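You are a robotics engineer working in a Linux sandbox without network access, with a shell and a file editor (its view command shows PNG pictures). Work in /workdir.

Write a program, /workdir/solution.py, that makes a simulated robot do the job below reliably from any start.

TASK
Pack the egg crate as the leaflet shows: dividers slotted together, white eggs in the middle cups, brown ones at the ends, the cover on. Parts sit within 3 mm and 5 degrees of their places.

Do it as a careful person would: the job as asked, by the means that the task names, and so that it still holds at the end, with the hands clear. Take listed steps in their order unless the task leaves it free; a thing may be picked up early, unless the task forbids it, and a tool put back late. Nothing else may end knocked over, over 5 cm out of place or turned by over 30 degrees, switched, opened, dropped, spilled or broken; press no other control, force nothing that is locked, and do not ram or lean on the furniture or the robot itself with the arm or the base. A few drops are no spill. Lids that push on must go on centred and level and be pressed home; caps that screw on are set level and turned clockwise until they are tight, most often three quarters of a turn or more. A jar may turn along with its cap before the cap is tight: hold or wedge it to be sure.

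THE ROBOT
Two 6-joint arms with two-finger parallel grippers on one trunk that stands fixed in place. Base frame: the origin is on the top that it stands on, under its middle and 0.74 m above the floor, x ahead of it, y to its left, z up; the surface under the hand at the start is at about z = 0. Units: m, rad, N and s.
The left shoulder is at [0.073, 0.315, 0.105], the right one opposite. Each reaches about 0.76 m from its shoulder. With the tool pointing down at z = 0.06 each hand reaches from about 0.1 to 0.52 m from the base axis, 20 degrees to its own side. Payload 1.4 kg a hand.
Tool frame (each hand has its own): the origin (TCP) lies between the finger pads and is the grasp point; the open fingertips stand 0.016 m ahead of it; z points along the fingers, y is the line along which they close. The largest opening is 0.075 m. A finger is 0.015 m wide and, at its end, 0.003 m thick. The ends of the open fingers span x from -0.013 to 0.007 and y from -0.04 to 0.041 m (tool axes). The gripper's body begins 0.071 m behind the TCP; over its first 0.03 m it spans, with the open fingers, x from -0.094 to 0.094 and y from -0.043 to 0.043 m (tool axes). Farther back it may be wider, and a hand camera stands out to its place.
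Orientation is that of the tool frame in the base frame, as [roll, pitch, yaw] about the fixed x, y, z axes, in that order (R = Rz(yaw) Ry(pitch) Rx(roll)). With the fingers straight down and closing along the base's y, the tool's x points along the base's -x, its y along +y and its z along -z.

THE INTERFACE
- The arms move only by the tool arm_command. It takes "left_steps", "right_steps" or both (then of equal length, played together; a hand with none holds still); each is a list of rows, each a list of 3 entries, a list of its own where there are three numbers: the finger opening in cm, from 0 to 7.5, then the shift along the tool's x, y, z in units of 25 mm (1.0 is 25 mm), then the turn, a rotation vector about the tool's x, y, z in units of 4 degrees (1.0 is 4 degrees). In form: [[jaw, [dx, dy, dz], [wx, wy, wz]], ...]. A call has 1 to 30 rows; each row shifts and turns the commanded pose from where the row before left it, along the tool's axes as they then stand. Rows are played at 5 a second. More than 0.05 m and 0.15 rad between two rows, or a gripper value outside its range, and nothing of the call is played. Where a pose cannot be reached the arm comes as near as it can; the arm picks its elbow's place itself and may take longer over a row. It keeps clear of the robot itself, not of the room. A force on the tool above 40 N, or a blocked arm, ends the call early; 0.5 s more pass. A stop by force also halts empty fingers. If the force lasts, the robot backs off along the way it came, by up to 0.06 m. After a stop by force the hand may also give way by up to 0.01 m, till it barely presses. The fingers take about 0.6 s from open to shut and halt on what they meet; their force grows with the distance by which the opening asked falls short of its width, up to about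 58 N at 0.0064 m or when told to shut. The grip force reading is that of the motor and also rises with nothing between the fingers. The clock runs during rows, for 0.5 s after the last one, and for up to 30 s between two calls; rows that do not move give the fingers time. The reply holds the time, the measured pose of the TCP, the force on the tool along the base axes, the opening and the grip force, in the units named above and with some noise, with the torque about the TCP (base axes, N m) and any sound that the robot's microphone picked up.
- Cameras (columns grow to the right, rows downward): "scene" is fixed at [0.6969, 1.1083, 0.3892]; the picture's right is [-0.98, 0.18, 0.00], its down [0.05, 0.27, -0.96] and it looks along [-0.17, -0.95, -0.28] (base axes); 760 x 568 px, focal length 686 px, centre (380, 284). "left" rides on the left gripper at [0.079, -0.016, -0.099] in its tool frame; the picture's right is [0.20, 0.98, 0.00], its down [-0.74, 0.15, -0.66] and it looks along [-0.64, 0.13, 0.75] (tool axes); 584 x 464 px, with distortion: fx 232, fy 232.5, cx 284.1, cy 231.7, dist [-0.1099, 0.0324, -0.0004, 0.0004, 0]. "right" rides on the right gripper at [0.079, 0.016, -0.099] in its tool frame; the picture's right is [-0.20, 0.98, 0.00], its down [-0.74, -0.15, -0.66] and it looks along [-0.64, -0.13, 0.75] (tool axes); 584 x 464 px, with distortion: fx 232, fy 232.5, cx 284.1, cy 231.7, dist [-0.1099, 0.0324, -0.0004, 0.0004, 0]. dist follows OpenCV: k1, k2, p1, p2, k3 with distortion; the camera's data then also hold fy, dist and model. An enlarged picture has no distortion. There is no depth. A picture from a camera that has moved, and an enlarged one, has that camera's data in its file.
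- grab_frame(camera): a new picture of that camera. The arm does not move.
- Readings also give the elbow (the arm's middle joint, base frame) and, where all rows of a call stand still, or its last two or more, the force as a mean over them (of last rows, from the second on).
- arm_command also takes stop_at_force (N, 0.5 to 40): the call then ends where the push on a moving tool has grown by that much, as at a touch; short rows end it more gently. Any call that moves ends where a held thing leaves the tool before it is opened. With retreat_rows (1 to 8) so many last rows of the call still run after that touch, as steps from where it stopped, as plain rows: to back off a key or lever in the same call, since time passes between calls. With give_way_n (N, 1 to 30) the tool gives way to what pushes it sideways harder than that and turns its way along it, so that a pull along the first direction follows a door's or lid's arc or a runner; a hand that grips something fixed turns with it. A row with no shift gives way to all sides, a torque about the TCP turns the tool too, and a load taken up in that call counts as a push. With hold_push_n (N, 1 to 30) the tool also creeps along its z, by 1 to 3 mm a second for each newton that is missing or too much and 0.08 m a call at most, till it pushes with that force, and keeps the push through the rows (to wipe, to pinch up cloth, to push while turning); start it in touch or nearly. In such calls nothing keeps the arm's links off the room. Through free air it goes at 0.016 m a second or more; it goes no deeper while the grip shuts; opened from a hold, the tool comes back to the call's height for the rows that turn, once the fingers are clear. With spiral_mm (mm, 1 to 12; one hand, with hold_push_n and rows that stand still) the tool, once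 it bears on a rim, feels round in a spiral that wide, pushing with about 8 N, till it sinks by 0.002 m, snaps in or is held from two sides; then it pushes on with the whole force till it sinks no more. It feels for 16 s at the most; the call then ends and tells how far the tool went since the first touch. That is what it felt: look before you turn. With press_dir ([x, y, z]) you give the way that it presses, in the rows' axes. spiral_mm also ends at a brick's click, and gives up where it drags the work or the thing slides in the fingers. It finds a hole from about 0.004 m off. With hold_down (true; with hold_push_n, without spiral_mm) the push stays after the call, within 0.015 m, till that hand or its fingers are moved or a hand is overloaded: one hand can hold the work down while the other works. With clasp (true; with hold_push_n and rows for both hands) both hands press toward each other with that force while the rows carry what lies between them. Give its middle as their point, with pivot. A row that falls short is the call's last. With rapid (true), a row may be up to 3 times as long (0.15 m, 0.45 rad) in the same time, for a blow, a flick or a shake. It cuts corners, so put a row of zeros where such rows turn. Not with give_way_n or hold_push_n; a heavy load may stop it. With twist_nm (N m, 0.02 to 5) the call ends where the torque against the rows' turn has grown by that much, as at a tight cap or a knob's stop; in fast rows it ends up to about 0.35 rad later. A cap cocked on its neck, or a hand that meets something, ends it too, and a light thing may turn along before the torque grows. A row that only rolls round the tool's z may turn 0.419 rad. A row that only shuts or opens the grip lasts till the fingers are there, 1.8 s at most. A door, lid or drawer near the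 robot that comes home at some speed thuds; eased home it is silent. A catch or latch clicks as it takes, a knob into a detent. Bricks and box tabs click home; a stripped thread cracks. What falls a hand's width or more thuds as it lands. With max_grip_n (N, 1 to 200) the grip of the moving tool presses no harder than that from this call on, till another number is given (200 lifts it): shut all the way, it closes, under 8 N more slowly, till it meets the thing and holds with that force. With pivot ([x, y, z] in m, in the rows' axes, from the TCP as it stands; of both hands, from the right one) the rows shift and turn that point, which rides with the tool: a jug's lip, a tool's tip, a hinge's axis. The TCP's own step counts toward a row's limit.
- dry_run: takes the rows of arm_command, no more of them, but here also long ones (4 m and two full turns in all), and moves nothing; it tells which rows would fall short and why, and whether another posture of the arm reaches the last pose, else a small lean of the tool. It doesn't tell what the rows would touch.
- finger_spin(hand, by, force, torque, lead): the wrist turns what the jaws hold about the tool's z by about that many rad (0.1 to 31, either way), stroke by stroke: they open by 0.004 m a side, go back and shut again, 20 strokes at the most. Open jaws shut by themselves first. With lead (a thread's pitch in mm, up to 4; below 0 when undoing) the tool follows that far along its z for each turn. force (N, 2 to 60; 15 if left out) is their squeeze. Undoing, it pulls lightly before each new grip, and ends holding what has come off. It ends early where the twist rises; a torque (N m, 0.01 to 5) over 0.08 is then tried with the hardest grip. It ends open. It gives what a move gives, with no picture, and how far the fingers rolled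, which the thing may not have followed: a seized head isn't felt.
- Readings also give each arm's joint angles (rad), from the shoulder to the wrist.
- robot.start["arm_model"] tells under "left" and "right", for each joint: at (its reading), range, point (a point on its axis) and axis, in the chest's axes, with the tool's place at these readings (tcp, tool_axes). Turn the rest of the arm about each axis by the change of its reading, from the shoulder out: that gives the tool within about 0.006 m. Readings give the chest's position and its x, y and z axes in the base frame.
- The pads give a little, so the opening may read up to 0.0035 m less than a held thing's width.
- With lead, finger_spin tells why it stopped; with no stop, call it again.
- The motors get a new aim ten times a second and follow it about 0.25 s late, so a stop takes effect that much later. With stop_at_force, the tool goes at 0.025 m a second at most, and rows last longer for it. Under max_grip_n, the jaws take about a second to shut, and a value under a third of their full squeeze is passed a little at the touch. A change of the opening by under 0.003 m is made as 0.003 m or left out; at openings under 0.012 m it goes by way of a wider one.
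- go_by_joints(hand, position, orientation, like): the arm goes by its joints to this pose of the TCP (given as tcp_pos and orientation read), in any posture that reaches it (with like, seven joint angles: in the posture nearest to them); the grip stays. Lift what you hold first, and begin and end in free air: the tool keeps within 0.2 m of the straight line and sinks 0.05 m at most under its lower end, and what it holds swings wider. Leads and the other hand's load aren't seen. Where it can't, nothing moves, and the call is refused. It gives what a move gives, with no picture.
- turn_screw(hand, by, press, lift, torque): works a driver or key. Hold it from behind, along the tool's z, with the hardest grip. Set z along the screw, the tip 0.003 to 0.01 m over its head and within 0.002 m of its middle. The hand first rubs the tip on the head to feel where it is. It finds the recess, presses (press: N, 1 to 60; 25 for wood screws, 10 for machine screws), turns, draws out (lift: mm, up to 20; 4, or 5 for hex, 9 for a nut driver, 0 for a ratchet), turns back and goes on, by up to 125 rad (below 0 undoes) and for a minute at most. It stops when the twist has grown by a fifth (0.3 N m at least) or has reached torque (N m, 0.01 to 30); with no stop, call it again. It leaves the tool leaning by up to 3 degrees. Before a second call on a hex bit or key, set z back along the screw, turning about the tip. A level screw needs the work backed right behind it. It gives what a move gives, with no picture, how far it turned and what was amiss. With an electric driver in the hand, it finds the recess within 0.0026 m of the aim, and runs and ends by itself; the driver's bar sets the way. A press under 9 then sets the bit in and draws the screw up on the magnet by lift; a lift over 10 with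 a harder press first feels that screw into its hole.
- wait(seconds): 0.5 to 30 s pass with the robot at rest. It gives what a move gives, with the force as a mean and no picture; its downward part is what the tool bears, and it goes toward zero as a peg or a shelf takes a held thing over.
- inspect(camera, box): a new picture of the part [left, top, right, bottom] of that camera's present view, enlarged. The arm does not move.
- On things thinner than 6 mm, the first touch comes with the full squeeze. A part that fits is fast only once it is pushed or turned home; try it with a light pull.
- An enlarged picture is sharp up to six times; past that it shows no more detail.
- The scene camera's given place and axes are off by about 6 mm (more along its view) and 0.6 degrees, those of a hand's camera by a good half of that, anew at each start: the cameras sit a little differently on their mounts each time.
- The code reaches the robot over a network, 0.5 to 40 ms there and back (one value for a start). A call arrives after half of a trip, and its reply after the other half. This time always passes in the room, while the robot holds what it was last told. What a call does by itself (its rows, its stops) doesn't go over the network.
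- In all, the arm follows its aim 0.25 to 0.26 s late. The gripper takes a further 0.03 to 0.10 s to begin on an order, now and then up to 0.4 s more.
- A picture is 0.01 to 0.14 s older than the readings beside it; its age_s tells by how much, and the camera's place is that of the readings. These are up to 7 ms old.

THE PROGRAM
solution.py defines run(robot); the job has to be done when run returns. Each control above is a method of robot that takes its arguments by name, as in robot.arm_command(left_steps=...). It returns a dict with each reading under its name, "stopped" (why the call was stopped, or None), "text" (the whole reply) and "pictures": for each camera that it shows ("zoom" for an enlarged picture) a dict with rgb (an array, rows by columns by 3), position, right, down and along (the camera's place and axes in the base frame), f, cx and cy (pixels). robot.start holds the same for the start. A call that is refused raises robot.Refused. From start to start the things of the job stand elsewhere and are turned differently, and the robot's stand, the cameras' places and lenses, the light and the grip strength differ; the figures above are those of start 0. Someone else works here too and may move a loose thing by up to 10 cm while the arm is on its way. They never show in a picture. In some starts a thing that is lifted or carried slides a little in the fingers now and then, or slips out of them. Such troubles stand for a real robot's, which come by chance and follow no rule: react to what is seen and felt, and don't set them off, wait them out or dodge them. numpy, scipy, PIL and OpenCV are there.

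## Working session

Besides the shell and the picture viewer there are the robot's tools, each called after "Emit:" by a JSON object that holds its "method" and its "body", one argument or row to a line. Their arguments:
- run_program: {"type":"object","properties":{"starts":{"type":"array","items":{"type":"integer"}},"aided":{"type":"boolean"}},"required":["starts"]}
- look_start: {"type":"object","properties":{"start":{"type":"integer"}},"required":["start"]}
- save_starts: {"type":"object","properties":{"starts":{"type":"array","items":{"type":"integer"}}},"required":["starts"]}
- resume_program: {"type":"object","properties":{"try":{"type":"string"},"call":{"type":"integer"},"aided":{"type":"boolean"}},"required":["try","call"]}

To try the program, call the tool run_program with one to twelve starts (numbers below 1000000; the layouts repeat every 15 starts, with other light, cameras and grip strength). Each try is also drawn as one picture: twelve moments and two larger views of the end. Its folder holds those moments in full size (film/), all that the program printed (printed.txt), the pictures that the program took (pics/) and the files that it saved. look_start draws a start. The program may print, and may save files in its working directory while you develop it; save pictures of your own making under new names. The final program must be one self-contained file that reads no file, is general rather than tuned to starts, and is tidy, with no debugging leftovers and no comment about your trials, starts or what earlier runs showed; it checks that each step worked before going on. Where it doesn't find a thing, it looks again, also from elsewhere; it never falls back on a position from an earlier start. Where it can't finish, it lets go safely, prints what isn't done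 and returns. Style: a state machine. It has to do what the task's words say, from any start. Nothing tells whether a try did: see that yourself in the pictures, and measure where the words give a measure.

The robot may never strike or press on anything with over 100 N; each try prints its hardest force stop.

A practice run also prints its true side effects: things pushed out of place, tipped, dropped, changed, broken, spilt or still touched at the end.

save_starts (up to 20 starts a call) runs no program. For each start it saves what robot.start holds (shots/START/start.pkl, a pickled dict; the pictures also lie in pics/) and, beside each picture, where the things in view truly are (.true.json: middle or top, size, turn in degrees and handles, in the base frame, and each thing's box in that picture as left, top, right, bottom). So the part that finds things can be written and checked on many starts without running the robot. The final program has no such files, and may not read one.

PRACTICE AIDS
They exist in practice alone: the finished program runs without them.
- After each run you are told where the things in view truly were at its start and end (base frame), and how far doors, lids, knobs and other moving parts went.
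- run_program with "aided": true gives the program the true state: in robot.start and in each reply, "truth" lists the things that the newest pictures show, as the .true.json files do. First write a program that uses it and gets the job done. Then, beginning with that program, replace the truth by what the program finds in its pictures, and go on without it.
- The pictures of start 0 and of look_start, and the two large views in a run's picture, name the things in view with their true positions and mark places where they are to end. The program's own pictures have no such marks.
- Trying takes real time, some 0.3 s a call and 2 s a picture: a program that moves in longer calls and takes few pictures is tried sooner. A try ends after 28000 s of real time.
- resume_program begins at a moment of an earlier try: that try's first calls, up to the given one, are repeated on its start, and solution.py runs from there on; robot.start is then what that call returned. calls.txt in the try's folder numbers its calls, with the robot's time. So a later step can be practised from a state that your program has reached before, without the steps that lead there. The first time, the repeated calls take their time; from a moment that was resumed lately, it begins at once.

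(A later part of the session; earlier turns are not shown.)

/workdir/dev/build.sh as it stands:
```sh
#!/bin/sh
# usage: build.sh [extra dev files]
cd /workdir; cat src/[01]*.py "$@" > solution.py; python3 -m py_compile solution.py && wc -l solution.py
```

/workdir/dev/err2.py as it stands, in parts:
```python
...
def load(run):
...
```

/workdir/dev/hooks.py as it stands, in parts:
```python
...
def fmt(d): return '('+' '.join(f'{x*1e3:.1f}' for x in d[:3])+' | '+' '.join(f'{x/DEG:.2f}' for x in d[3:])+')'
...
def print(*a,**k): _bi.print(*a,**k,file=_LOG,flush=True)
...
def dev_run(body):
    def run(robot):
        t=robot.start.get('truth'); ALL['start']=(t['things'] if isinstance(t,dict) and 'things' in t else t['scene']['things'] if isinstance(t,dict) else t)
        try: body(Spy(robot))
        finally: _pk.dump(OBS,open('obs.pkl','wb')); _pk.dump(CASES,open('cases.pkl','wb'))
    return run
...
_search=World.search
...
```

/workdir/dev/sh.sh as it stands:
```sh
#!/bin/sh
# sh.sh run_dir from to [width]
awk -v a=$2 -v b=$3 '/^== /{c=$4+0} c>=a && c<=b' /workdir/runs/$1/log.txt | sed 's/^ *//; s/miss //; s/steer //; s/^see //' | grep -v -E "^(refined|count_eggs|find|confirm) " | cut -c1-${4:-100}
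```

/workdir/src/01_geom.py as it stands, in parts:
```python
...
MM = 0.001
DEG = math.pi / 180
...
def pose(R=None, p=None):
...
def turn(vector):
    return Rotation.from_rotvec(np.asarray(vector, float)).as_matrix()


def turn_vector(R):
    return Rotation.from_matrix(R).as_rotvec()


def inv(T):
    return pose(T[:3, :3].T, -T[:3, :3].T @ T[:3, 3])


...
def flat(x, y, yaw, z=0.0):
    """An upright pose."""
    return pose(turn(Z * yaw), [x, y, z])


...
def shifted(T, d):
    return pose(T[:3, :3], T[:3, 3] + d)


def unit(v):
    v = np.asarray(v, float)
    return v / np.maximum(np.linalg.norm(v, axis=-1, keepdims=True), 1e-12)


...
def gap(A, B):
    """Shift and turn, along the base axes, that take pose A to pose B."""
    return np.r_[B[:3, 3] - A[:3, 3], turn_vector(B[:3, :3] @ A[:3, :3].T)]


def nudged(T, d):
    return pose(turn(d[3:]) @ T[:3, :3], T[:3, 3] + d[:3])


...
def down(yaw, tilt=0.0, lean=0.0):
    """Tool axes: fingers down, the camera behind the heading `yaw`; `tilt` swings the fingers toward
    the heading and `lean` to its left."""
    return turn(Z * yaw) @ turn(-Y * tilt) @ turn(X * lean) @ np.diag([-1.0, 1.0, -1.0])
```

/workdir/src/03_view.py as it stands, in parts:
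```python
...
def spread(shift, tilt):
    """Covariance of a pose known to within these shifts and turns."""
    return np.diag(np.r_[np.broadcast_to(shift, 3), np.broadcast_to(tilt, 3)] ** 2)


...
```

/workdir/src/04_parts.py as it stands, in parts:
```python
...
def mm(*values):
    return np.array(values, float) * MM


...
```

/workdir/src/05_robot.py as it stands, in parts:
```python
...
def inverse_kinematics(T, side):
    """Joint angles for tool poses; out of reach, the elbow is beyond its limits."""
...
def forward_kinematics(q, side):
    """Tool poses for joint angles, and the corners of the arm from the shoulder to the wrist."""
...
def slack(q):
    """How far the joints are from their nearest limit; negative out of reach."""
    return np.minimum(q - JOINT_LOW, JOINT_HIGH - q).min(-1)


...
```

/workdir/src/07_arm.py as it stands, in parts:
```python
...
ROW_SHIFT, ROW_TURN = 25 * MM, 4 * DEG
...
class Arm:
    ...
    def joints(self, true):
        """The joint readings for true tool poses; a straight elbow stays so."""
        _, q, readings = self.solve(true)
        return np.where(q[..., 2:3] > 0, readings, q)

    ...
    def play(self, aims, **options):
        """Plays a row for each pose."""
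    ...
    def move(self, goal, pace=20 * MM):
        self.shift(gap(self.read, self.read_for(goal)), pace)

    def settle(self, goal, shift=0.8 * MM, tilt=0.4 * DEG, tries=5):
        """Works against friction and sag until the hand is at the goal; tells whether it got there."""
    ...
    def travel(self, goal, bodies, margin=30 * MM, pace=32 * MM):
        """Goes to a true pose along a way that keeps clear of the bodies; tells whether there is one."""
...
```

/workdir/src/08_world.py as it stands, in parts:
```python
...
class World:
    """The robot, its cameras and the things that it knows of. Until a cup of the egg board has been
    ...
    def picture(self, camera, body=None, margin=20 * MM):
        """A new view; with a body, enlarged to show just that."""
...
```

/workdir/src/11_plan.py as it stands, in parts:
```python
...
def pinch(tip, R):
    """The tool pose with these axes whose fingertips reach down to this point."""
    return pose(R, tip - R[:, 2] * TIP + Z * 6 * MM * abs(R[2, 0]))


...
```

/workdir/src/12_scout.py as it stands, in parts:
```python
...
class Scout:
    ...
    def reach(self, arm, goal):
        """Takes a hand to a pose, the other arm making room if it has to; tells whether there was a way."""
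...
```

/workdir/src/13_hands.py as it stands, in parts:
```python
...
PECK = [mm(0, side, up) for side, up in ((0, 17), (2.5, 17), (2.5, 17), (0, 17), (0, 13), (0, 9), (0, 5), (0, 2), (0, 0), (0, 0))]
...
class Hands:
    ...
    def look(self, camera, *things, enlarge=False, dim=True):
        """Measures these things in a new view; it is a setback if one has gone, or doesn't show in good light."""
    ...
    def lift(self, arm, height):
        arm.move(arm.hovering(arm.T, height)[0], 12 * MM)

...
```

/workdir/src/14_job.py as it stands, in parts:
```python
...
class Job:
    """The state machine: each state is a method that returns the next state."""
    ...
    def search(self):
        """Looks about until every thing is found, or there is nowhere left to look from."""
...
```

```bash
cd /workdir; cat > dev/exp18.py <<'E'

def _body(robot):
    job=Job(robot); job.search(); w=job.world; arm=w.arms[0]; rng=np.random.default_rng(1); out=[]
    SAVE[:]=[0]
    for goal in (w.goals[1],w.goals[0]):
        hold=pinch(mm(15,0,13),down(0,20*DEG))
        cands=[goal.T@flat(0,0,k*math.pi)@hold for k in (0,1)]
        T=max(cands,key=lambda T:slack(arm.joints(T))); T=shifted(T,Z*25*MM)
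        arm.jaw=0.004; job.scout.reach(arm,shifted(T,Z*50*MM)); job.hands.look(arm.camera,w.crate); arm.move(T); arm.settle(T); job.hands.look(arm.camera,w.crate)
        base=arm.aim.copy(); R=T[:3,:3]; side=unit(R[:,1]*(1,1,0)); along=np.cross(side,Z); S=np.stack([along,side,Z],1)
        def cart(rows): return lambda aim:[shifted(aim,S@r) for r in rows]
        def joint(amp,shares,ups):
            def f(aim):
                return [forward_kinematics(inverse_kinematics(shifted(aim,Z*u*MM),arm.side)+np.array(amp)*1e-3*s,arm.side)[0] for s,u in zip(shares,ups)]
            return f
        P={'A':cart(PECK),
           'B':joint((25,0,25,0,25,30),(0,.5,1,1,.5,0,0,0,0,0,0,0,0,0),(20,30,30,30,30,30,26,20,14,9,5,2,0,0)),
           'C':joint((25,0,25,0,25,30),(0,1,1,0,0,0,0,0,0,0),(22,28,28,28,22,14,7,2,0,0)),
           'D':joint((25,0,25,0,25,30),(0,1,1,-.7,-.7,.45,.45,-.25,-.25,.12,.12,0,0,0,0,0,0),(22,28,28,28,28,28,28,28,26,22,18,14,9,5,2,0,0)),
           'E':joint((25,0,-25,0,25,30),(0,.5,1,1,.5,0,0,0,0,0,0,0,0,0),(20,30,30,30,30,30,26,20,14,9,5,2,0,0))}
        for name,f in P.items():
            for k in range(13):
                d=rng.normal(size=3)*(1*MM,1*MM,0.35*DEG)
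                aim=nudged(base,np.r_[S@(d[0],d[1],0),0,0,d[2]])
                arm.play(f(aim))
                view=w.picture(arm.camera); fit=_search(w,view,w.crate,spread(1*MM,.3*DEG))
                tool=w.crate.T@inv(fit.T)@arm.T
                out.append(dict(goal=goal.kind,name=name,k=k,d=d,S=S,base=base,read=arm.read.copy(),tool=tool,T=T,dq=inverse_kinematics(aim,arm.side)-inverse_kinematics(arm.read,arm.side)))
        job.hands.lift(arm,50*MM)
    _pk.dump(out,open('rep.pkl','wb'))
run=dev_run(_body)
E
cat > dev/t18.py <<'E'
import sys,glob,pickle
sys.path.insert(0,'/workdir/dev')
import numpy as np, math
exec(open('/workdir/src/01_geom.py').read())
np.set_printoptions(precision=2,suppress=True,linewidth=170,floatmode='fixed',sign=' ')
for f in sorted(glob.glob(f'/workdir/runs/{int(sys.argv[1]):03d}_start*/rep.pkl')):
    D=pickle.load(open(f,'rb')); print(f)
    for key in dict.fromkeys((x['goal'],x['name']) for x in D):
        E=[x for x in D if (x['goal'],x['name'])==key and x['k']>0]; S=E[0]['S']
        d=np.array([x['d'] for x in E])/(MM,MM,DEG); s=f'{key[0]:5s} {key[1]}'
        for what,ref in(('read','base'),('tool','T')):
            g=np.array([gap(x[ref],x[what]) for x in E]); m=np.c_[g[:,:3]@S/MM][:,:2]; m=np.c_[m,g[:,5]/DEG]
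            s+=f' | {what} sd {(m-d).std(0,ddof=1)} slope {np.array([np.polyfit(d[:,i],m[:,i],1)[0] for i in range(3)])}'
        dq=np.array([x['dq'] for x in E])*1e3
        print(s,'dq',dq.mean(0).round().astype(int),dq.std(0).round(1))
E
sh dev/build.sh dev/hooks.py dev/exp18.py
```

```text
2555 solution.py
```

Emit:
{"method": "run_program", "body": {
  "starts": [33,39],
  "aided": true
}}

```text
start 33: the program ran to its end; ended at 486 s after 299 calls; force stops 0; side effects: none; picture: runs/050_start33/film.png
truly, at the start (base frame, m): egg crate middle [0.463, 0.164, 0.014], turned 70.0 degrees; long divider middle [0.583, 0.435, 0.019], turned -135.0 degrees; short divider middle [0.52, 0.499, 0.019], turned -135.0 degrees; short divider middle [0.552, 0.467, 0.019], turned -135.0 degrees; brown hen egg middle [0.211, 0.015, 0.038], turned -135.0 degrees; white hen egg middle [0.267, 0.07, 0.038], turned -135.0 degrees; brown hen egg middle [0.033, -0.156, 0.022], turned -47.0 degrees; brown hen egg middle [0.211, 0.125, 0.038], turned -135.0 degrees; white hen egg middle [0.101, 0.015, 0.038], turned -135.0 degrees; brown hen egg middle [0.156, 0.07, 0.038], turned -135.0 degrees; crate cover middle [0.803, 0.331, 0.047], turned 13.0 degrees; leaflet middle [0.544, -0.077, 0.133], turned -135.0 degrees
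truly, at the end (base frame, m): egg crate middle [0.463, 0.164, 0.014], turned 70.0 degrees; long divider middle [0.583, 0.435, 0.019], turned -135.0 degrees; short divider middle [0.52, 0.499, 0.019], turned -135.0 degrees; short divider middle [0.552, 0.467, 0.019], turned -135.0 degrees; brown hen egg middle [0.211, 0.015, 0.038], turned -135.0 degrees; white hen egg middle [0.267, 0.07, 0.038], turned -135.0 degrees; brown hen egg middle [0.033, -0.156, 0.022], turned -47.0 degrees; brown hen egg middle [0.211, 0.125, 0.038], turned -135.0 degrees; white hen egg middle [0.101, 0.015, 0.038], turned -135.0 degrees; brown hen egg middle [0.156, 0.07, 0.038], turned -135.0 degrees; crate cover middle [0.803, 0.331, 0.047], turned 13.0 degrees; leaflet middle [0.544, -0.077, 0.133], turned -135.0 degrees

start 39: the program ran to its end; ended at 471 s after 286 calls; force stops 0; side effects: none; picture: runs/050_start39/film.png
truly, at the start (base frame, m): egg crate middle [0.428, 0.185, 0.014], turned -59.0 degrees; long divider middle [0.583, 0.364, 0.019], turned -135.0 degrees; short divider middle [0.52, 0.428, 0.019], turned -135.0 degrees; short divider middle [0.552, 0.396, 0.019], turned -135.0 degrees; brown hen egg middle [0.211, -0.056, 0.038], turned -135.0 degrees; white hen egg middle [0.267, -0.001, 0.038], turned -135.0 degrees; brown hen egg middle [0.156, -0.111, 0.038], turned -135.0 degrees; brown hen egg middle [0.332, 0.161, 0.023], turned -90.0 degrees; white hen egg middle [0.101, -0.056, 0.038], turned -135.0 degrees; brown hen egg middle [0.156, -0.001, 0.038], turned -135.0 degrees; crate cover middle [0.734, 0.197, 0.047], turned 47.0 degrees; leaflet middle [0.527, -0.087, 0.133], turned -136.0 degrees
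truly, at the end (base frame, m): egg crate middle [0.428, 0.185, 0.014], turned -59.0 degrees; long divider middle [0.583, 0.364, 0.019], turned -135.0 degrees; short divider middle [0.52, 0.428, 0.019], turned -135.0 degrees; short divider middle [0.552, 0.396, 0.019], turned -135.0 degrees; brown hen egg middle [0.211, -0.056, 0.038], turned -135.0 degrees; white hen egg middle [0.267, -0.001, 0.038], turned -135.0 degrees; brown hen egg middle [0.156, -0.111, 0.038], turned -135.0 degrees; brown hen egg middle [0.332, 0.161, 0.023], turned -90.0 degrees; white hen egg middle [0.101, -0.056, 0.038], turned -135.0 degrees; brown hen egg middle [0.156, -0.001, 0.038], turned -135.0 degrees; crate cover middle [0.734, 0.197, 0.047], turned 47.0 degrees; leaflet middle [0.527, -0.087, 0.133], turned -136.0 degrees
```

```bash
cd /workdir; python3 dev/t18.py 50
```

```text
/workdir/runs/050_start33/rep.pkl
short A | read sd [ 0.59  0.44  0.11] slope [ 1.06  0.89  1.13] | tool sd [ 0.51  0.77  0.14] slope [ 1.04  0.49  0.90] dq [ 0  5 -2  2  2 -1] [ 0.90  3.50  5.60  4.00  0.90  2.00]
short B | read sd [ 0.62  0.44  0.09] slope [ 0.78  1.07  1.14] | tool sd [ 0.61  0.54  0.08] slope [ 0.91  1.00  1.12] dq [ 3  5  1 -2 -5  2] [ 1.00  2.10  4.40  3.50  1.60  1.60]
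short C | read sd [ 0.49  0.51  0.09] slope [ 1.24  1.37  1.00] | tool sd [ 0.45  0.56  0.08] slope [ 1.30  1.45  0.96] dq [ 7  2  7 -4 -5  5] [ 1.20  2.50  4.50  3.70  2.00  1.90]
short D | read sd [ 0.63  0.67  0.10] slope [ 1.35  1.34  0.85] | tool sd [ 0.60  0.74  0.13] slope [ 1.30  0.98  0.85] dq [ 11  -1  15 -10  -3   8] [ 1.60  2.40  5.80  4.20  1.20  1.30]
short E | read sd [ 0.45  0.83  0.14] slope [ 1.00  1.40  0.94] | tool sd [ 0.49  0.93  0.14] slope [ 1.07  1.39  0.88] dq [ 15  -3  21 -14  -9  12] [ 1.90  1.70  3.60  2.90  2.50  2.60]
long  A | read sd [ 0.62  0.42  0.14] slope [ 0.52  1.01  0.87] | tool sd [ 1.02  0.44  0.19] slope [-0.00  1.15  0.79] dq [ 17  -3  15 -13  -3  16] [ 1.40  1.60  3.10  2.30  0.20  2.00]
long  B | read sd [ 0.75  0.59  0.12] slope [ 1.25  0.67  1.17] | tool sd [ 0.77  0.58  0.13] slope [ 1.38  0.64  1.19] dq [ 12  -6  13 -10  -4  10] [ 1.40  2.90  3.60  2.10  1.90  3.00]
long  C | read sd [ 0.53  0.62  0.07] slope [ 0.96  0.92  0.89] | tool sd [ 0.63  0.63  0.08] slope [ 0.86  0.99  0.84] dq [10 -5  7 -5 -3 10] [ 1.50  3.10  5.00  3.50  1.60  2.30]
long  D | read sd [ 0.56  0.54  0.08] slope [ 0.75  1.15  0.92] | tool sd [ 0.82  0.53  0.11] slope [ 0.62  1.15  0.86] dq [13 -3  3 -2  1 11] [ 1.40  3.20  6.20  5.20  1.30  1.90]
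long  E | read sd [ 0.59  0.49  0.11] slope [ 1.11  1.19  0.94] | tool sd [ 0.76  0.48  0.11] slope [ 1.13  1.22  0.95] dq [ 9 -2 -5  6 -2  7] [ 1.30  1.80  6.00  5.30  1.30  2.40]
/workdir/runs/050_start39/rep.pkl
short A | read sd [ 0.32  0.48  0.14] slope [ 0.87  0.73  0.58] | tool sd [ 0.41  0.58  0.19] slope [ 0.82  0.55  0.35] dq [-3  7  1 -2 -1 -5] [ 1.10  1.10  2.50  2.00  0.50  2.20]
short B | read sd [ 0.44  0.33  0.08] slope [ 0.92  0.73  1.04] | tool sd [ 0.59  0.40  0.08] slope [ 0.97  0.81  1.00] dq [-9  6  2 -2 -4 -9] [ 0.90  1.50  2.30  2.50  1.70  1.70]
short C | read sd [ 0.62  0.33  0.10] slope [ 1.07  0.86  0.97] | tool sd [ 0.62  0.42  0.10] slope [ 1.09  0.85  0.92] dq [-11   0  10  -3  -2 -13] [ 1.40  2.50  3.70  2.70  1.80  2.50]
short D | read sd [ 0.63  0.26  0.10] slope [ 1.10  1.01  1.03] | tool sd [ 0.64  0.32  0.13] slope [ 1.15  1.01  0.97] dq [-11  -6  15  -4   0 -13] [ 2.00  2.10  2.80  1.80  1.50  1.70]
short E | read sd [ 0.37  0.40  0.06] slope [ 1.03  0.97  0.95] | tool sd [ 0.39  0.38  0.07] slope [ 1.07  1.01  0.92] dq [-17  -8  16  -3  -2 -17] [ 1.00  2.00  2.80  2.50  0.90  1.20]
long  A | read sd [ 0.28  0.28  0.16] slope [ 1.11  0.80  0.84] | tool sd [ 0.30  0.58  0.16] slope [ 0.79  0.11  0.88] dq [-18 -13  18  -7   6 -18] [ 0.60  1.60  2.90  3.20  1.20  2.50]
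long  B | read sd [ 0.67  0.40  0.14] slope [ 0.99  0.99  0.84] | tool sd [ 0.68  0.42  0.13] slope [ 1.00  1.05  0.83] dq [-21 -10  12  -3   1 -22] [ 1.50  2.60  4.60  3.20  1.20  2.40]
long  C | read sd [ 0.34  0.43  0.10] slope [ 0.91  1.11  0.89] | tool sd [ 0.38  0.46  0.10] slope [ 0.97  1.11  0.87] dq [-23  -9  13  -4   1 -24] [ 1.30  1.50  3.00  2.60  1.90  2.20]
long  D | read sd [ 0.29  0.39  0.10] slope [ 1.02  1.07  0.99] | tool sd [ 0.33  0.46  0.12] slope [ 1.06  1.15  0.96] dq [-21 -13  23 -12   5 -21] [ 0.90  1.90  3.70  3.10  1.40  1.60]
long  E | read sd [ 0.32  0.44  0.11] slope [ 0.94  0.99  0.81] | tool sd [ 0.38  0.37  0.10] slope [ 0.88  1.02  0.81] dq [-23 -12  20  -8   0 -23] [ 0.60  2.20  3.80  3.00  0.80  1.80]
```

```bash
cd /workdir; cat > dev/t19.py <<'E'
import sys,glob,pickle
import numpy as np, math
exec(open('/workdir/src/01_geom.py').read())
sys.path.insert(0,'/workdir/dev')
import cv2
img=np.full((900,1400,3),255,np.uint8)
for j,f in enumerate(sorted(glob.glob(f'/workdir/runs/050_start*/rep.pkl'))):
    D=pickle.load(open(f,'rb'))
    g=np.array([gap(nudged(x['base'],np.r_[x['S']@(x['d'][0],x['d'][1],0),0,0,x['d'][2]]),x['read']) for x in D])
    g=g/np.r_[[MM]*3,[DEG/5]*3]
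    print(f,'diff sd',np.diff(g,axis=0).std(0).round(2),'lag1 corr of diffs',[round(np.corrcoef(np.diff(g[:,i])[1:],np.diff(g[:,i])[:-1])[0,1],2) for i in range(6)])
    for i,c in enumerate([(0,0,255),(0,160,0),(255,0,0),(120,120,255),(120,220,120),(255,180,120)]):
        p=np.c_[np.arange(len(g))*10+30,225+450*j-g[:,i]*18].astype(np.int32); cv2.polylines(img,[p],False,c,2 if i<3 else 1,cv2.LINE_AA)
    cv2.line(img,(0,225+450*j),(1400,225+450*j),(0,0,0))
cv2.imwrite('/workdir/v/a.png',img)
E
python3 dev/t19.py
```

```text
/workdir/runs/050_start33/rep.pkl diff sd [0.74 0.66 1.77 0.61 0.95 0.75] lag1 corr of diffs [np.float64(-0.45), np.float64(-0.45), np.float64(-0.51), np.float64(-0.41), np.float64(-0.49), np.float64(-0.47)]
/workdir/runs/050_start39/rep.pkl diff sd [0.54 0.56 0.61 0.58 0.77 0.75] lag1 corr of diffs [np.float64(-0.47), np.float64(-0.29), np.float64(-0.43), np.float64(-0.3), np.float64(-0.47), np.float64(-0.44)]
```

View /workdir/v/a.png

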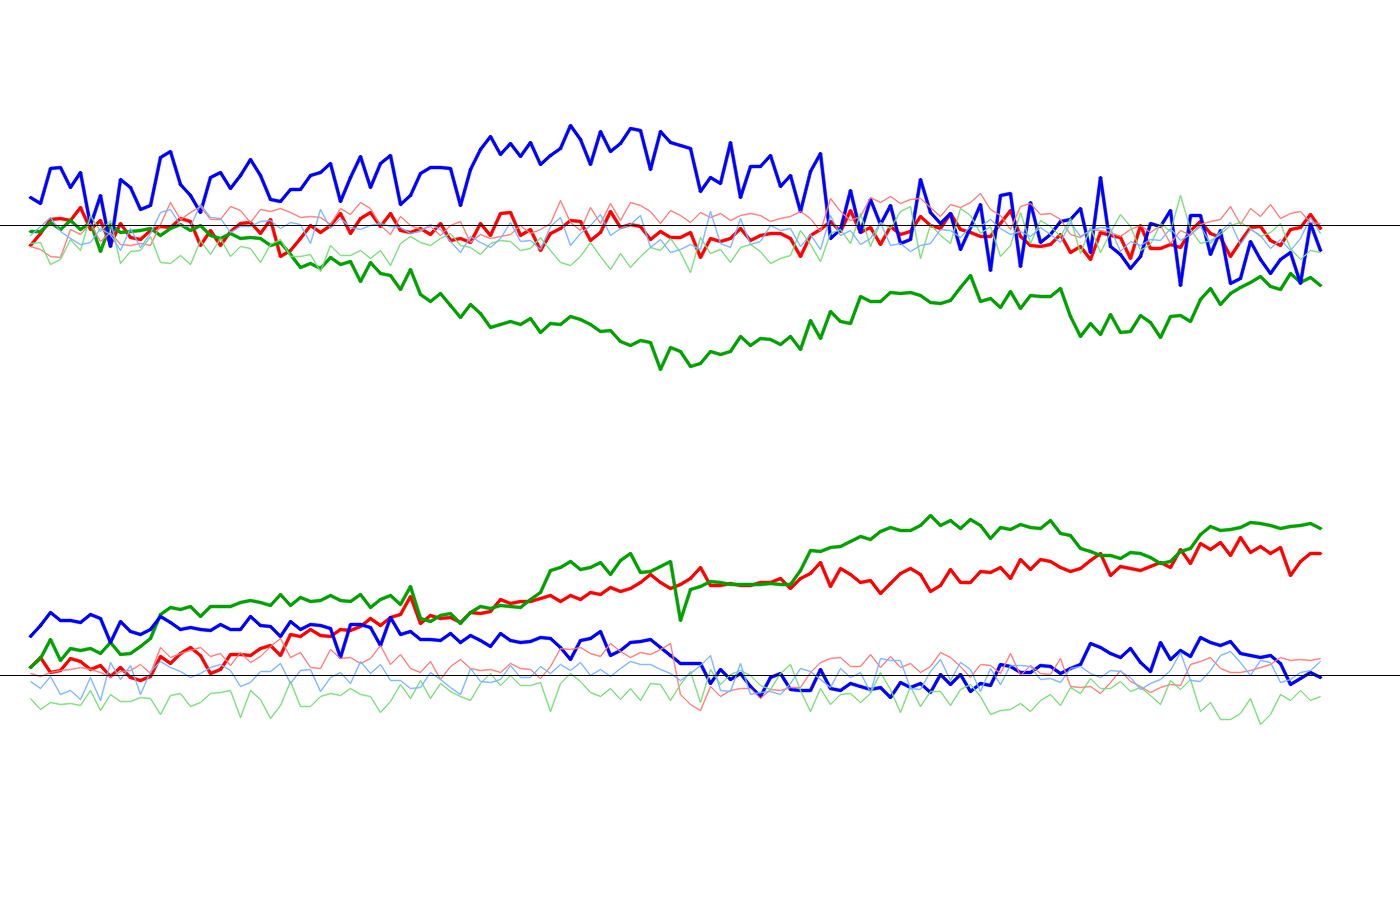

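```bash
cd /workdir; cat > dev/t20.py <<'E'
import sys,glob,pickle
src=''.join(open(f).read() for f in sorted(glob.glob('/workdir/src/[01]*.py')))
exec(src)
np.set_printoptions(precision=2,suppress=True,linewidth=170)
for j,f in enumerate(sorted(glob.glob(f'/workdir/runs/050_start*/rep.pkl'))):
  D=pickle.load(open(f,'rb'))
  for goal in('short','long'):
   for dec in (1,2,3,9):
    E=[x for x in D if x['goal']==goal]; S=E[0]['S']
    def cart(rows): return lambda aim:[shifted(aim,S@r) for r in rows]
    def joint(amp,shares,ups):
        return lambda aim:[forward_kinematics(inverse_kinematics(shifted(aim,Z*u*MM),1)+np.array(amp)*1e-3*s,1)[0] for s,u in zip(shares,ups)]
    P={'A':cart(PECK),
           'B':joint((25,0,25,0,25,30),(0,.5,1,1,.5,0,0,0,0,0,0,0,0,0),(20,30,30,30,30,30,26,20,14,9,5,2,0,0)),
           'C':joint((25,0,25,0,25,30),(0,1,1,0,0,0,0,0,0,0),(22,28,28,28,22,14,7,2,0,0)),
           'D':joint((25,0,25,0,25,30),(0,1,1,-.7,-.7,.45,.45,-.25,-.25,.12,.12,0,0,0,0,0,0),(22,28,28,28,28,28,28,28,26,22,18,14,9,5,2,0,0)),
           'E':joint((25,0,-25,0,25,30),(0,.5,1,1,.5,0,0,0,0,0,0,0,0,0),(20,30,30,30,30,30,26,20,14,9,5,2,0,0))}
    mine=E[0]['base']; real=mine.copy(); g=[]
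    for x in E:
        d=x['d']; aim=nudged(x['base'],np.r_[S@(d[0],d[1],0),0,0,d[2]])
        for a in P[x['name']](aim):
            st=inv(mine)@a; mine=a
            real=real@pose(turn(np.round(turn_vector(st[:3,:3])/ROW_TURN,dec)*ROW_TURN),np.round(st[:3,3]/ROW_SHIFT,dec)*ROW_SHIFT)
        g.append(gap(real,x['read']))
    g=np.array(g)/np.r_[[MM]*3,[DEG]*3]
    print(f[-16:-8],goal,dec,g.std(0))
E
python3 dev/t20.py
```

```text
_start33 short 1 [10.43  6.81 59.45  1.98  1.62  2.59]
_start33 short 2 [1.   1.65 2.84 0.16 0.25 0.13]
_start33 short 3 [0.63 2.39 1.46 0.16 0.12 0.12]
_start33 short 9 [0.58 2.4  1.4  0.16 0.12 0.12]
_start33 long 1 [25.96  6.67 63.61  0.25  0.31  0.43]
_start33 long 2 [1.97 1.63 4.78 0.16 0.22 0.14]
_start33 long 3 [0.58 1.29 2.3  0.13 0.18 0.11]
_start33 long 9 [0.62 1.34 2.05 0.13 0.18 0.11]
_start39 short 1 [25.3  37.25 51.77  0.52  0.3   2.43]
_start39 short 2 [3.25 3.4  1.9  0.2  0.23 0.17]
_start39 short 3 [2.03 1.76 0.97 0.11 0.11 0.11]
_start39 short 9 [1.68 1.55 0.6  0.11 0.11 0.11]
_start39 long 1 [16.11 28.22 34.84  2.46  0.41  0.37]
_start39 long 2 [3.93 5.75 4.81 0.27 0.15 0.15]
_start39 long 3 [0.65 1.2  0.82 0.16 0.16 0.12]
_start39 long 9 [0.74 1.31 0.87 0.16 0.15 0.13]
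```

```bash
cd /workdir; sed -i 's/for dec in (1,2,3,9):/for dec in (-1,-.5,0,.25,.5,1):/; s/^            real=real@pose.*/            real=real@pose(st[:3,:3],turn(turn_vector(st[:3,:3])*dec)@st[:3,3])/' dev/t20.py; python3 dev/t20.py
```

```text
_start33 short -1 [ 7.49  7.22 34.78  0.16  0.12  0.12]
_start33 short -0.5 [ 3.79  2.63 17.87  0.16  0.12  0.12]
_start33 short 0 [0.58 2.4  1.4  0.16 0.12 0.12]
_start33 short 0.25 [1.96 4.76 7.46 0.16 0.12 0.12]
_start33 short 0.5 [ 3.8   7.18 15.8   0.16  0.12  0.12]
_start33 short 1 [ 7.56 12.15 32.46  0.16  0.12  0.12]
_start33 long -1 [ 2.54  6.68 28.36  0.13  0.18  0.11]
_start33 long -0.5 [ 1.41  3.79 13.56  0.13  0.18  0.11]
_start33 long 0 [0.62 1.34 2.05 0.13 0.18 0.11]
_start33 long 0.25 [0.89 1.61 8.84 0.13 0.18 0.11]
_start33 long 0.5 [ 1.45  2.89 16.14  0.13  0.18  0.11]
_start33 long 1 [ 2.76  5.96 30.75  0.13  0.18  0.11]
_start39 short -1 [ 4.64  7.61 32.13  0.11  0.11  0.11]
_start39 short -0.5 [ 1.76  4.49 15.82  0.11  0.11  0.11]
_start39 short 0 [1.68 1.55 0.6  0.11 0.11 0.11]
_start39 short 0.25 [3.14 1.28 8.53 0.11 0.11 0.11]
_start39 short 0.5 [ 4.67  2.57 16.6   0.11  0.11  0.11]
_start39 short 1 [ 7.82  5.88 32.67  0.11  0.11  0.11]
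_start39 long -1 [ 2.99  7.77 27.33  0.16  0.15  0.13]
_start39 long -0.5 [ 1.31  4.27 13.93  0.16  0.15  0.13]
_start39 long 0 [0.74 1.31 0.87 0.16 0.15 0.13]
_start39 long 0.25 [1.51 1.9  6.13 0.16 0.15 0.13]
_start39 long 0.5 [ 2.36  3.54 12.76  0.16  0.15  0.13]
_start39 long 1 [ 4.12  7.22 25.99  0.16  0.15  0.13]
```

```bash
cd /workdir; cat > dev/exp19.py <<'E'

def _body(robot):
    w=World(robot); arm=w.arms[0]; SAVE[:]=[0]
    r=robot.dry_run(left_steps=[[7.5,[0,0,-0.4],[0,0,0]]]); print({k:v for k,v in r.items() if k!='pictures'})
    r=robot.arm_command(left_steps=[[7.5,[0,0,0],[0,0,0]]]); print(r['text'])
    T=forward_kinematics(np.array([-0.39,0.2,1.33,0.94,0,0]),1)[0]
    arm.travel(T,[]); base=arm.aim.copy(); print(base)
    def joint(amp,shares,ups):
        return [forward_kinematics(inverse_kinematics(shifted(base,Z*u*MM),1)+np.array(amp)*1e-3*s,1)[0] for s,u in zip(shares,ups)]
    ref=joint((25,0,25,0,25,30),(0,1,1,0,0,0,0,0,0,0),(22,28,28,28,22,14,7,2,0,0))
    def probe(name):
        g=[]
        for k in range(3): arm.play(ref); g.append(gap(base,arm.read))
        print(name,fmt(np.mean(g,0)))
    probe('start'); probe('again')
    for name,rows,n in (('still calls',[base],30),('still rows',[base]*30,4),('up down',[shifted(base,Z*u*MM) for u in (15,30,20,10,0)*6],6),
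        ('turns',[base@pose(turn(np.array(v)*DEG)) for v in ((3,0,0),(3,3,0),(0,3,3),(0,0,0),(0,0,0))*6],6),
        ('small',[shifted(base,mm(u,u,u)) for u in (.1,.2,.3,.4,0)*6],6),('ref',ref*3,10),('ref',ref*3,10)):
        for k in range(n): arm.play(rows)
        probe(name)
run=dev_run(_body)
E
sh dev/build.sh dev/hooks.py dev/exp19.py
```

```text
2545 solution.py
```

Emit:
{"method": "run_program", "body": {
  "starts": [39],
  "aided": true
}}

```text
start 39: the program ran to its end; ended at 367 s after 103 calls; force stops 0; side effects: none; picture: runs/051_start39/film.png
truly, at the start (base frame, m): egg crate middle [0.428, 0.185, 0.014], turned -59.0 degrees; long divider middle [0.583, 0.364, 0.019], turned -135.0 degrees; short divider middle [0.52, 0.428, 0.019], turned -135.0 degrees; short divider middle [0.552, 0.396, 0.019], turned -135.0 degrees; brown hen egg middle [0.211, -0.056, 0.038], turned -135.0 degrees; white hen egg middle [0.267, -0.001, 0.038], turned -135.0 degrees; brown hen egg middle [0.156, -0.111, 0.038], turned -135.0 degrees; brown hen egg middle [0.332, 0.161, 0.023], turned -90.0 degrees; white hen egg middle [0.101, -0.056, 0.038], turned -135.0 degrees; brown hen egg middle [0.156, -0.001, 0.038], turned -135.0 degrees; crate cover middle [0.734, 0.197, 0.047], turned 47.0 degrees; leaflet middle [0.527, -0.087, 0.133], turned -136.0 degrees
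truly, at the end (base frame, m): egg crate middle [0.428, 0.185, 0.014], turned -59.0 degrees; long divider middle [0.583, 0.364, 0.019], turned -135.0 degrees; short divider middle [0.52, 0.428, 0.019], turned -135.0 degrees; short divider middle [0.552, 0.396, 0.019], turned -135.0 degrees; brown hen egg middle [0.211, -0.056, 0.038], turned -135.0 degrees; white hen egg middle [0.267, -0.001, 0.038], turned -135.0 degrees; brown hen egg middle [0.156, -0.111, 0.038], turned -135.0 degrees; brown hen egg middle [0.332, 0.161, 0.023], turned -90.0 degrees; white hen egg middle [0.101, -0.056, 0.038], turned -135.0 degrees; brown hen egg middle [0.156, -0.001, 0.038], turned -135.0 degrees; crate cover middle [0.734, 0.197, 0.047], turned 47.0 degrees; leaflet middle [0.527, -0.087, 0.133], turned -136.0 degrees
```

```bash
cd /workdir; cut -c1-900 runs/051_start39/log.txt | grep -v "^      l "
```

```text
{'stopped': None, 'text': 'every row is in reach', 'every row is in reach': '', 'truth': [{'name': 'egg crate', 'centre': [0.428, 0.185, 0.014], 'size': [0.214, 0.154, 0.027], 'yaw': -59.0, 'tilt': 0, 'foot_top_z': [0.0, 0.027]}, {'name': 'long divider', 'centre': [0.583, 0.364, 0.019], 'size': [0.183, 0.004, 0.026], 'yaw': -135.0, 'tilt': 0, 'foot_top_z': [0.006, 0.032]}, {'name': 'short divider', 'centre': [0.52, 0.428, 0.019], 'size': [0.123, 0.004, 0.026], 'yaw': -135.0, 'tilt': 0, 'foot_top_z': [0.006, 0.032]}, {'name': 'short divider', 'centre': [0.552, 0.396, 0.019], 'size': [0.123, 0.004, 0.026], 'yaw': -135.0, 'tilt': 0, 'foot_top_z': [0.006, 0.032]}, {'name': 'brown hen egg', 'centre': [0.211, -0.056, 0.038], 'size': [0.043, 0.043, 0.057], 'yaw': -135.0, 'tilt': 0, 'foot_top_z': [0.01, 0.066]}, {'name': 'white hen egg', 'centre': [0.267, -0.001, 0.038], 'size':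 [0.043, 0.043, 0
t: 0.8
left_tcp_pos: [0.2082, 0.5185, 0.1271]
left_orientation: [3.135, -0.005, -3.136]
left_ft_force: [-0.2, 0.6, -0.8]
left_mean force: [-0.39, 0.05, 0.08]
left_wrist_torque: [-0.01, 0.01, 0.02]
left_grip_width: 0.0749
left_grasp_force: 0.1
left_joint angles: [-0.845, 0.07, 0.0, 1.745, 1.323, 1.58, -0.84]
left_elbow: [0.086, 0.329, 0.3679]
right_tcp_pos: [0.2912, -0.3746, 0.126]
right_orientation: [3.133, -0.016, 3.138]
right_ft_force: [0.4, -0.7, -0.1]
right_mean force: [0.0, -0.13, 0.05]
right_wrist_torque: [-0.02, 0.0, 0.0]
right_grip_width: 0.0749
right_grasp_force: 0.0
right_joint angles: [-0.267, 0.065, 0.0, 1.758, 1.337, 1.567, -0.265]
right_elbow: [0.0961, -0.3101, 0.368]
left joints allow a turn about the tool's z of: [1.222, -3.142]
chest position: [-0.0, 0.0, 0.1051]
chest axes: [[1.0, 0.0, 0.0], [0.0, 1.0, 0.0], [0.0, 0.0, 1.0]]
[[-0.84  0.38  0.39  0.42]
 [ 0.34  0.92 -0.17  0.15]
 [-0.42 -0.01 -0.91  0.14]
 [ 0.    0.    0.    1.  ]]
start (-0.0 1.5 -0.6 | 0.37 0.30 0.02)
again (0.4 0.9 -1.6 | 0.52 0.22 0.12)
still calls (0.4 0.6 -0.7 | 0.45 0.31 0.22)
still rows (0.3 0.3 -1.0 | 0.51 0.20 0.25)
up down (2.7 2.4 -4.6 | 0.31 0.26 0.12)
turns (2.9 2.1 -4.0 | 0.50 0.21 0.21)
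small (-0.1 -1.0 -1.5 | 0.58 0.40 0.21)
ref (-1.2 -5.5 -0.8 | 0.61 0.29 0.16)
ref (-1.6 -9.5 -2.6 | 0.62 0.39 0.30)
```

```bash
cd /workdir; sed -i 's/for dec in (-1,-.5,0,.25,.5,1):/for dec in (3,4,5,9):/; s/^            real=real@pose.*/            real=real@pose(turn(np.round(turn_vector(st[:3,:3]),dec)),np.round(st[:3,3],4))/' dev/t20.py; python3 dev/t20.py
```

```text
_start33 short 3 [0.59 0.53 1.03 0.17 0.17 0.37]
_start33 short 4 [0.6  0.55 1.03 0.16 0.12 0.12]
_start33 short 5 [0.6  0.55 1.03 0.16 0.12 0.12]
_start33 short 9 [0.6  0.55 1.03 0.16 0.12 0.12]
_start33 long 3 [0.57 0.76 1.42 0.13 0.2  0.15]
_start33 long 4 [0.56 0.76 1.41 0.12 0.18 0.11]
_start33 long 5 [0.56 0.76 1.41 0.13 0.18 0.11]
_start33 long 9 [0.56 0.76 1.41 0.13 0.18 0.11]
_start39 short 3 [0.36 0.74 0.44 0.12 0.14 0.33]
_start39 short 4 [0.36 0.74 0.44 0.11 0.11 0.11]
_start39 short 5 [0.36 0.74 0.44 0.11 0.11 0.11]
_start39 short 9 [0.36 0.74 0.44 0.11 0.11 0.11]
_start39 long 3 [0.48 0.72 0.55 0.21 0.17 0.31]
_start39 long 4 [0.47 0.71 0.54 0.15 0.15 0.12]
_start39 long 5 [0.47 0.71 0.54 0.16 0.15 0.13]
_start39 long 9 [0.47 0.71 0.54 0.16 0.15 0.13]
```

```bash
cd /workdir; sh dev/sh.sh 049_start36 50 150 120 | grep -v "^  *(" | grep -v "^steer\|^\*\|^ (" | head -70; cat src/12_scout.py | sed -n 1,75p
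```

```text
== choose call 71 cpu 26
PLAN left short at [537.83 468.17   6.03] BY_EDGE cost 1.68 tilt 15 -> short [419.03 126.52  10.6 ]
== take call 71 cpu 26
v28 left left: s0.93 n172 (-0.1 -0.3 0.3 | -0.19 0.09 0.16)
v28 left rack: s0.86 n207 (-0.3 1.9 -0.5 | 0.15 0.51 0.25)
v28 left short: s0.56 n142 (0.2 1.0 -1.3 | 1.05 0.64 0.20)
v28 left short wide: s0.57 n141 (0.5 1.5 -2.1 | 1.27 0.44 0.18)
v29 left rack: s0.74 n143 (0.2 -0.8 -1.0 | 0.05 0.10 0.02)
v29 left short: s0.60 n158 (-0.2 0.4 -0.4 | 0.51 0.30 -0.02)
v29 left short wide: s0.62 n155 (-0.1 0.7 -0.6 | 0.61 0.27 -0.04)
grip (0, 200) -> 21.9 51.6
grip (0.034,) -> 33.8 0.1
Setback: the grip on the short one failed.
== recover call 84 cpu 28
== choose call 85 cpu 28
PLAN left short at [537.41 468.47   6.03] BY_EDGE cost 2.00 tilt 25 -> short [418.84 126.49  10.59]
== take call 85 cpu 28
v30 left left: s0.84 n156 (0.1 0.0 0.1 | -0.02 0.01 0.10)
v30 left rack: s0.83 n194 (-0.5 -0.6 1.3 | -0.17 0.15 0.00)
v30 left short: s0.63 n153 (0.6 0.5 -1.0 | 0.02 -0.97 -0.14)
v31 left rack: s0.73 n153 (-1.3 0.7 -0.6 | -0.20 0.07 0.01)
v31 left short: s0.68 n143 (-0.5 0.2 0.1 | -0.14 0.76 0.16)
grip (0, 200) -> 3.2 51.3
v32 left short: s0.85 n106 (0.3 0.7 1.2 | -0.24 0.31 0.04)
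short TRUE d[-13.34   1.45  -0.53] tilt 1 (est 0.6)
== put call 99 cpu 29
v33 left crate: s0.96 n533 (-1.0 -3.9 -0.1 | -0.14 0.21 -0.03)
HELD short est-true [ 0.41 -0.61 -1.2 ] yaw 0.8 tilt 0/0.5
v34 scene crate: s0.91 n660 (-0.1 0.3 0.3 | 0.04 0.05 -0.06)
v34 scene short: s0.76 n149 (-0.6 0.2 0.9 | -0.58 -0.28 0.09)
HELD short est-true [ 0.4  -0.59  0.16] yaw 0.5 tilt 0/0.2
v35 left short: s0.59 n73 (-0.1 0.0 0.1 | -0.10 0.11 -0.09)
v35 left short wide: s0.65 n80 (0.7 -0.5 0.8 | -0.36 -0.61 -0.13)
v36 left crate: s0.92 n491 (0.3 -0.1 -0.6 | 0.07 -0.04 0.11)
HELD short est-true [-0.17 -0.27 -0.55] yaw 0.8 tilt 0/0.1
PECK short radial in seat [-0.98 -0.18  0.  ] hold x -8.3 q [-0.45  0.31  1.46  0.63 -0.08  0.15]
v37 left crate: s0.92 n499 (0.3 1.2 -0.0 | -0.01 0.05 0.14)
v38 left crate: s0.91 n487 (0.1 0.6 -0.0 | 0.02 0.01 0.07)
v39 left crate: s0.91 n485 (0.1 0.0 -0.0 | -0.00 0.05 -0.00)
grip (0.012,) -> 12.2 0.1
v40 left crate: s0.92 n515 (-0.2 0.4 0.7 | -0.06 -0.13 -0.04)
v40 left short: s0.54 n110 (-2.2 2.0 -0.0 | -0.41 0.22 0.02)
v40 left short wide: s0.49 n103 (6.4 -4.5 2.3 | 1.00 1.05 0.09)
The short one doesn't sit well.
short TRUE d[-17.44   3.38  -0.37] tilt 0 (est 0.4)
== choose call 128 cpu 34
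PLAN left short at [416.5  128.32  10.63] BY_EDGE cost 2.20 tilt 15 -> short [418.53 126.56  10.66]
== take call 128 cpu 34
v41 left left: s0.76 n141 (0.0 -0.0 0.0 | 0.09 0.08 -0.05)
v41 left crate: s0.91 n566 (-0.8 -1.4 -0.3 | 0.02 -0.01 -0.16)
v41 left short: s0.37 n84 (0.6 -0.5 -0.0 | 0.53 -0.37 -0.11)
v41 left short wide: s0.42 n89 (1.3 -1.6 1.2 | -0.52 -0.58 -0.22)
v42 left crate: s0.89 n490 (-0.3 -0.6 -0.1 | 0.11 -0.02 -0.04)
v42 left short: s0.55 n104 (-0.3 0.4 -0.0 | 0.49 -0.41 -0.02)
v42 left short wide: s0.57 n111 (-0.6 0.3 1.5 | 0.28 -0.85 -0.13)
grip (0, 200) -> 3.2 51.4
v43 left short: s0.53 n68 (0.1 -0.0 0.5 | -0.84 -0.22 -0.44)
v43 left short wide: s0.55 n71 (0.5 -0.3 1.3 | -1.86 -2.00 -0.89)
short TRUE d[-17.88   5.6   -1.02] tilt 1 (est 0.9)
== put call 141 cpu 36
v44 left crate: s0.93 n553 (-0.1 0.4 0.4 | -0.01 0.01 -0.02)
HELD short est-true [ 0.13  4.71 -2.13] yaw 0.0 tilt 0/0.6
v45 scene crate: s0.91 n663 (-0.4 -0.4 0.1 | 0.03 0.04 -0.17)
v45 scene short: s0.34 n66 (-0.8 -0.0 1.7 | -0.13 0.48 0.05)
v45 scene short wide: s0.67 n132 (3.6 -3.6 1.7 | -1.04 0.57 1.13)
JUMP short
HELD short est-true [ 0.03 -0.05 -0.34] yaw 0.7 tilt 0/0.7
v46 left short: s0.53 n66 (0.4 -0.1 0.2 | 0.34 0.04 -0.36)
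v46 left short wide: s0.55 n68 (0.8 -0.3 0.5 | 0.08 -0.49 -0.39)
v47 left crate: s0.91 n557 (0.6 0.2 0.3 | -0.03 -0.10 0.09)


# ---------------------------------------------------------------- going to look

# Arms and headings (in degrees) from which the table is looked over.
LOOKOUTS = ((0, -15), (0, -65), (1, 60), (0, 35), (1, 5), (1, 110), (1, -50), (0, 85), (0, -110))
# A point beyond the open fingers that the hand's camera sees well.
BEFORE_THE_HAND = mm(-15, 0, 133)
ELBOW_ROOM = 60 * MM


class Scout:
    """Takes the hands to where they work, or to where their cameras see what is needed."""

    def __init__(self, world, survey):
        self.world, self.survey = world, survey

    def aloft(self, arm, heading, tilt, back=0.45):
        """The tool's pose high over the arm's base, looking toward a heading; None if there is no room for it."""
        posture = np.array([heading, -back, math.pi - tilt - CRANK - 1.42 + back, 1.42, 0, 0])
        tool = arm.true_for(forward_kinematics(posture, arm.side)[0])
        return tool if arm.clearance(tool[None], WIDEST, self.world.standing(arm.load))[0] > 25 * MM else None

    def raise_arm(self, arm, heading=None, tilt=20 * DEG):
        """Brings the hand aloft; tells whether it could."""
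        heading = inverse_kinematics(arm.read, arm.side)[0] if heading is None else heading
        tool = self.aloft(arm, heading, tilt if self.world.leaflet.known else max(tilt, 35 * DEG))
        return tool is not None and arm.travel(tool, self.world.obstacles(arm))

    def reach(self, arm, goal):
        """Takes a hand to a pose, the other arm making room if it has to; tells whether there was a way."""
        world, other = self.world, self.world.other(arm)
        tools = np.array([shifted(goal, Z * height) for height in (ELBOW_ROOM, -ELBOW_ROOM / 2)])

        def room(tool):
            return arm.clearance(tools, WIDEST, other.bodies(ARM_SPACING, tool), arm.load_points(), 2 * ELBOW_ROOM, table=False).min()

        if room(other.T) >= ELBOW_ROOM and arm.travel(goal, world.obstacles(arm)):
            return True
        aside = [self.aloft(other, other.side * heading * DEG, 20 * DEG, back)
                 for heading in range(-30, 136, 15) for back in (0.15, 0.3, 0.45)]
        aside = sorted((tool for tool in aside if tool is not None), key=lambda tool: 0.02 * distance_between(tool, other.T) - room(tool))
        any(other.travel(tool, world.obstacles(other)) for tool in aside[:4])
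        return arm.travel(goal, world.obstacles(arm))

    def views(self, first=None):
        """View after view of the table: from where the cameras are, then from the lookouts."""
        world = self.world
        if first is not None:
            yield world.picture(first.camera)
        yield world.picture(world.scene)
        for tilt, (index, heading) in itertools.product((20, 42, 0), LOOKOUTS):
            arm = world.arms[index]
            if arm.at[2] < 0.2:
                self.raise_arm(arm)
            if self.raise_arm(arm, (heading + tilt - 20) * DEG, tilt * DEG):
                yield world.picture(arm.camera)

    def views_toward(self, thing):
        """Views of the table between a thing and the nearer arm."""
        world = self.world
        arm = min(world.arms, key=lambda arm: np.linalg.norm(thing.at - shoulder(arm.side)))
        toward = thing.at - shoulder(arm.side)
        for aside in (0, 35 * DEG * arm.side):
            if self.raise_arm(arm, math.atan2(toward[1], toward[0]) + aside, 8 * DEG):
                view = world.picture(arm.camera)
                for other in (world.crate, world.rack):
                    world.observe(view, other)
                yield view
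        yield world.picture(world.scene)

    def visit(self, thing, middle, count):
        """Takes a hand in turn to so many places from which it sees a thing from different sides."""
        world, options, sides = self.world, [], []
        bodies = world.standing(thing, *world.contents(thing))
```

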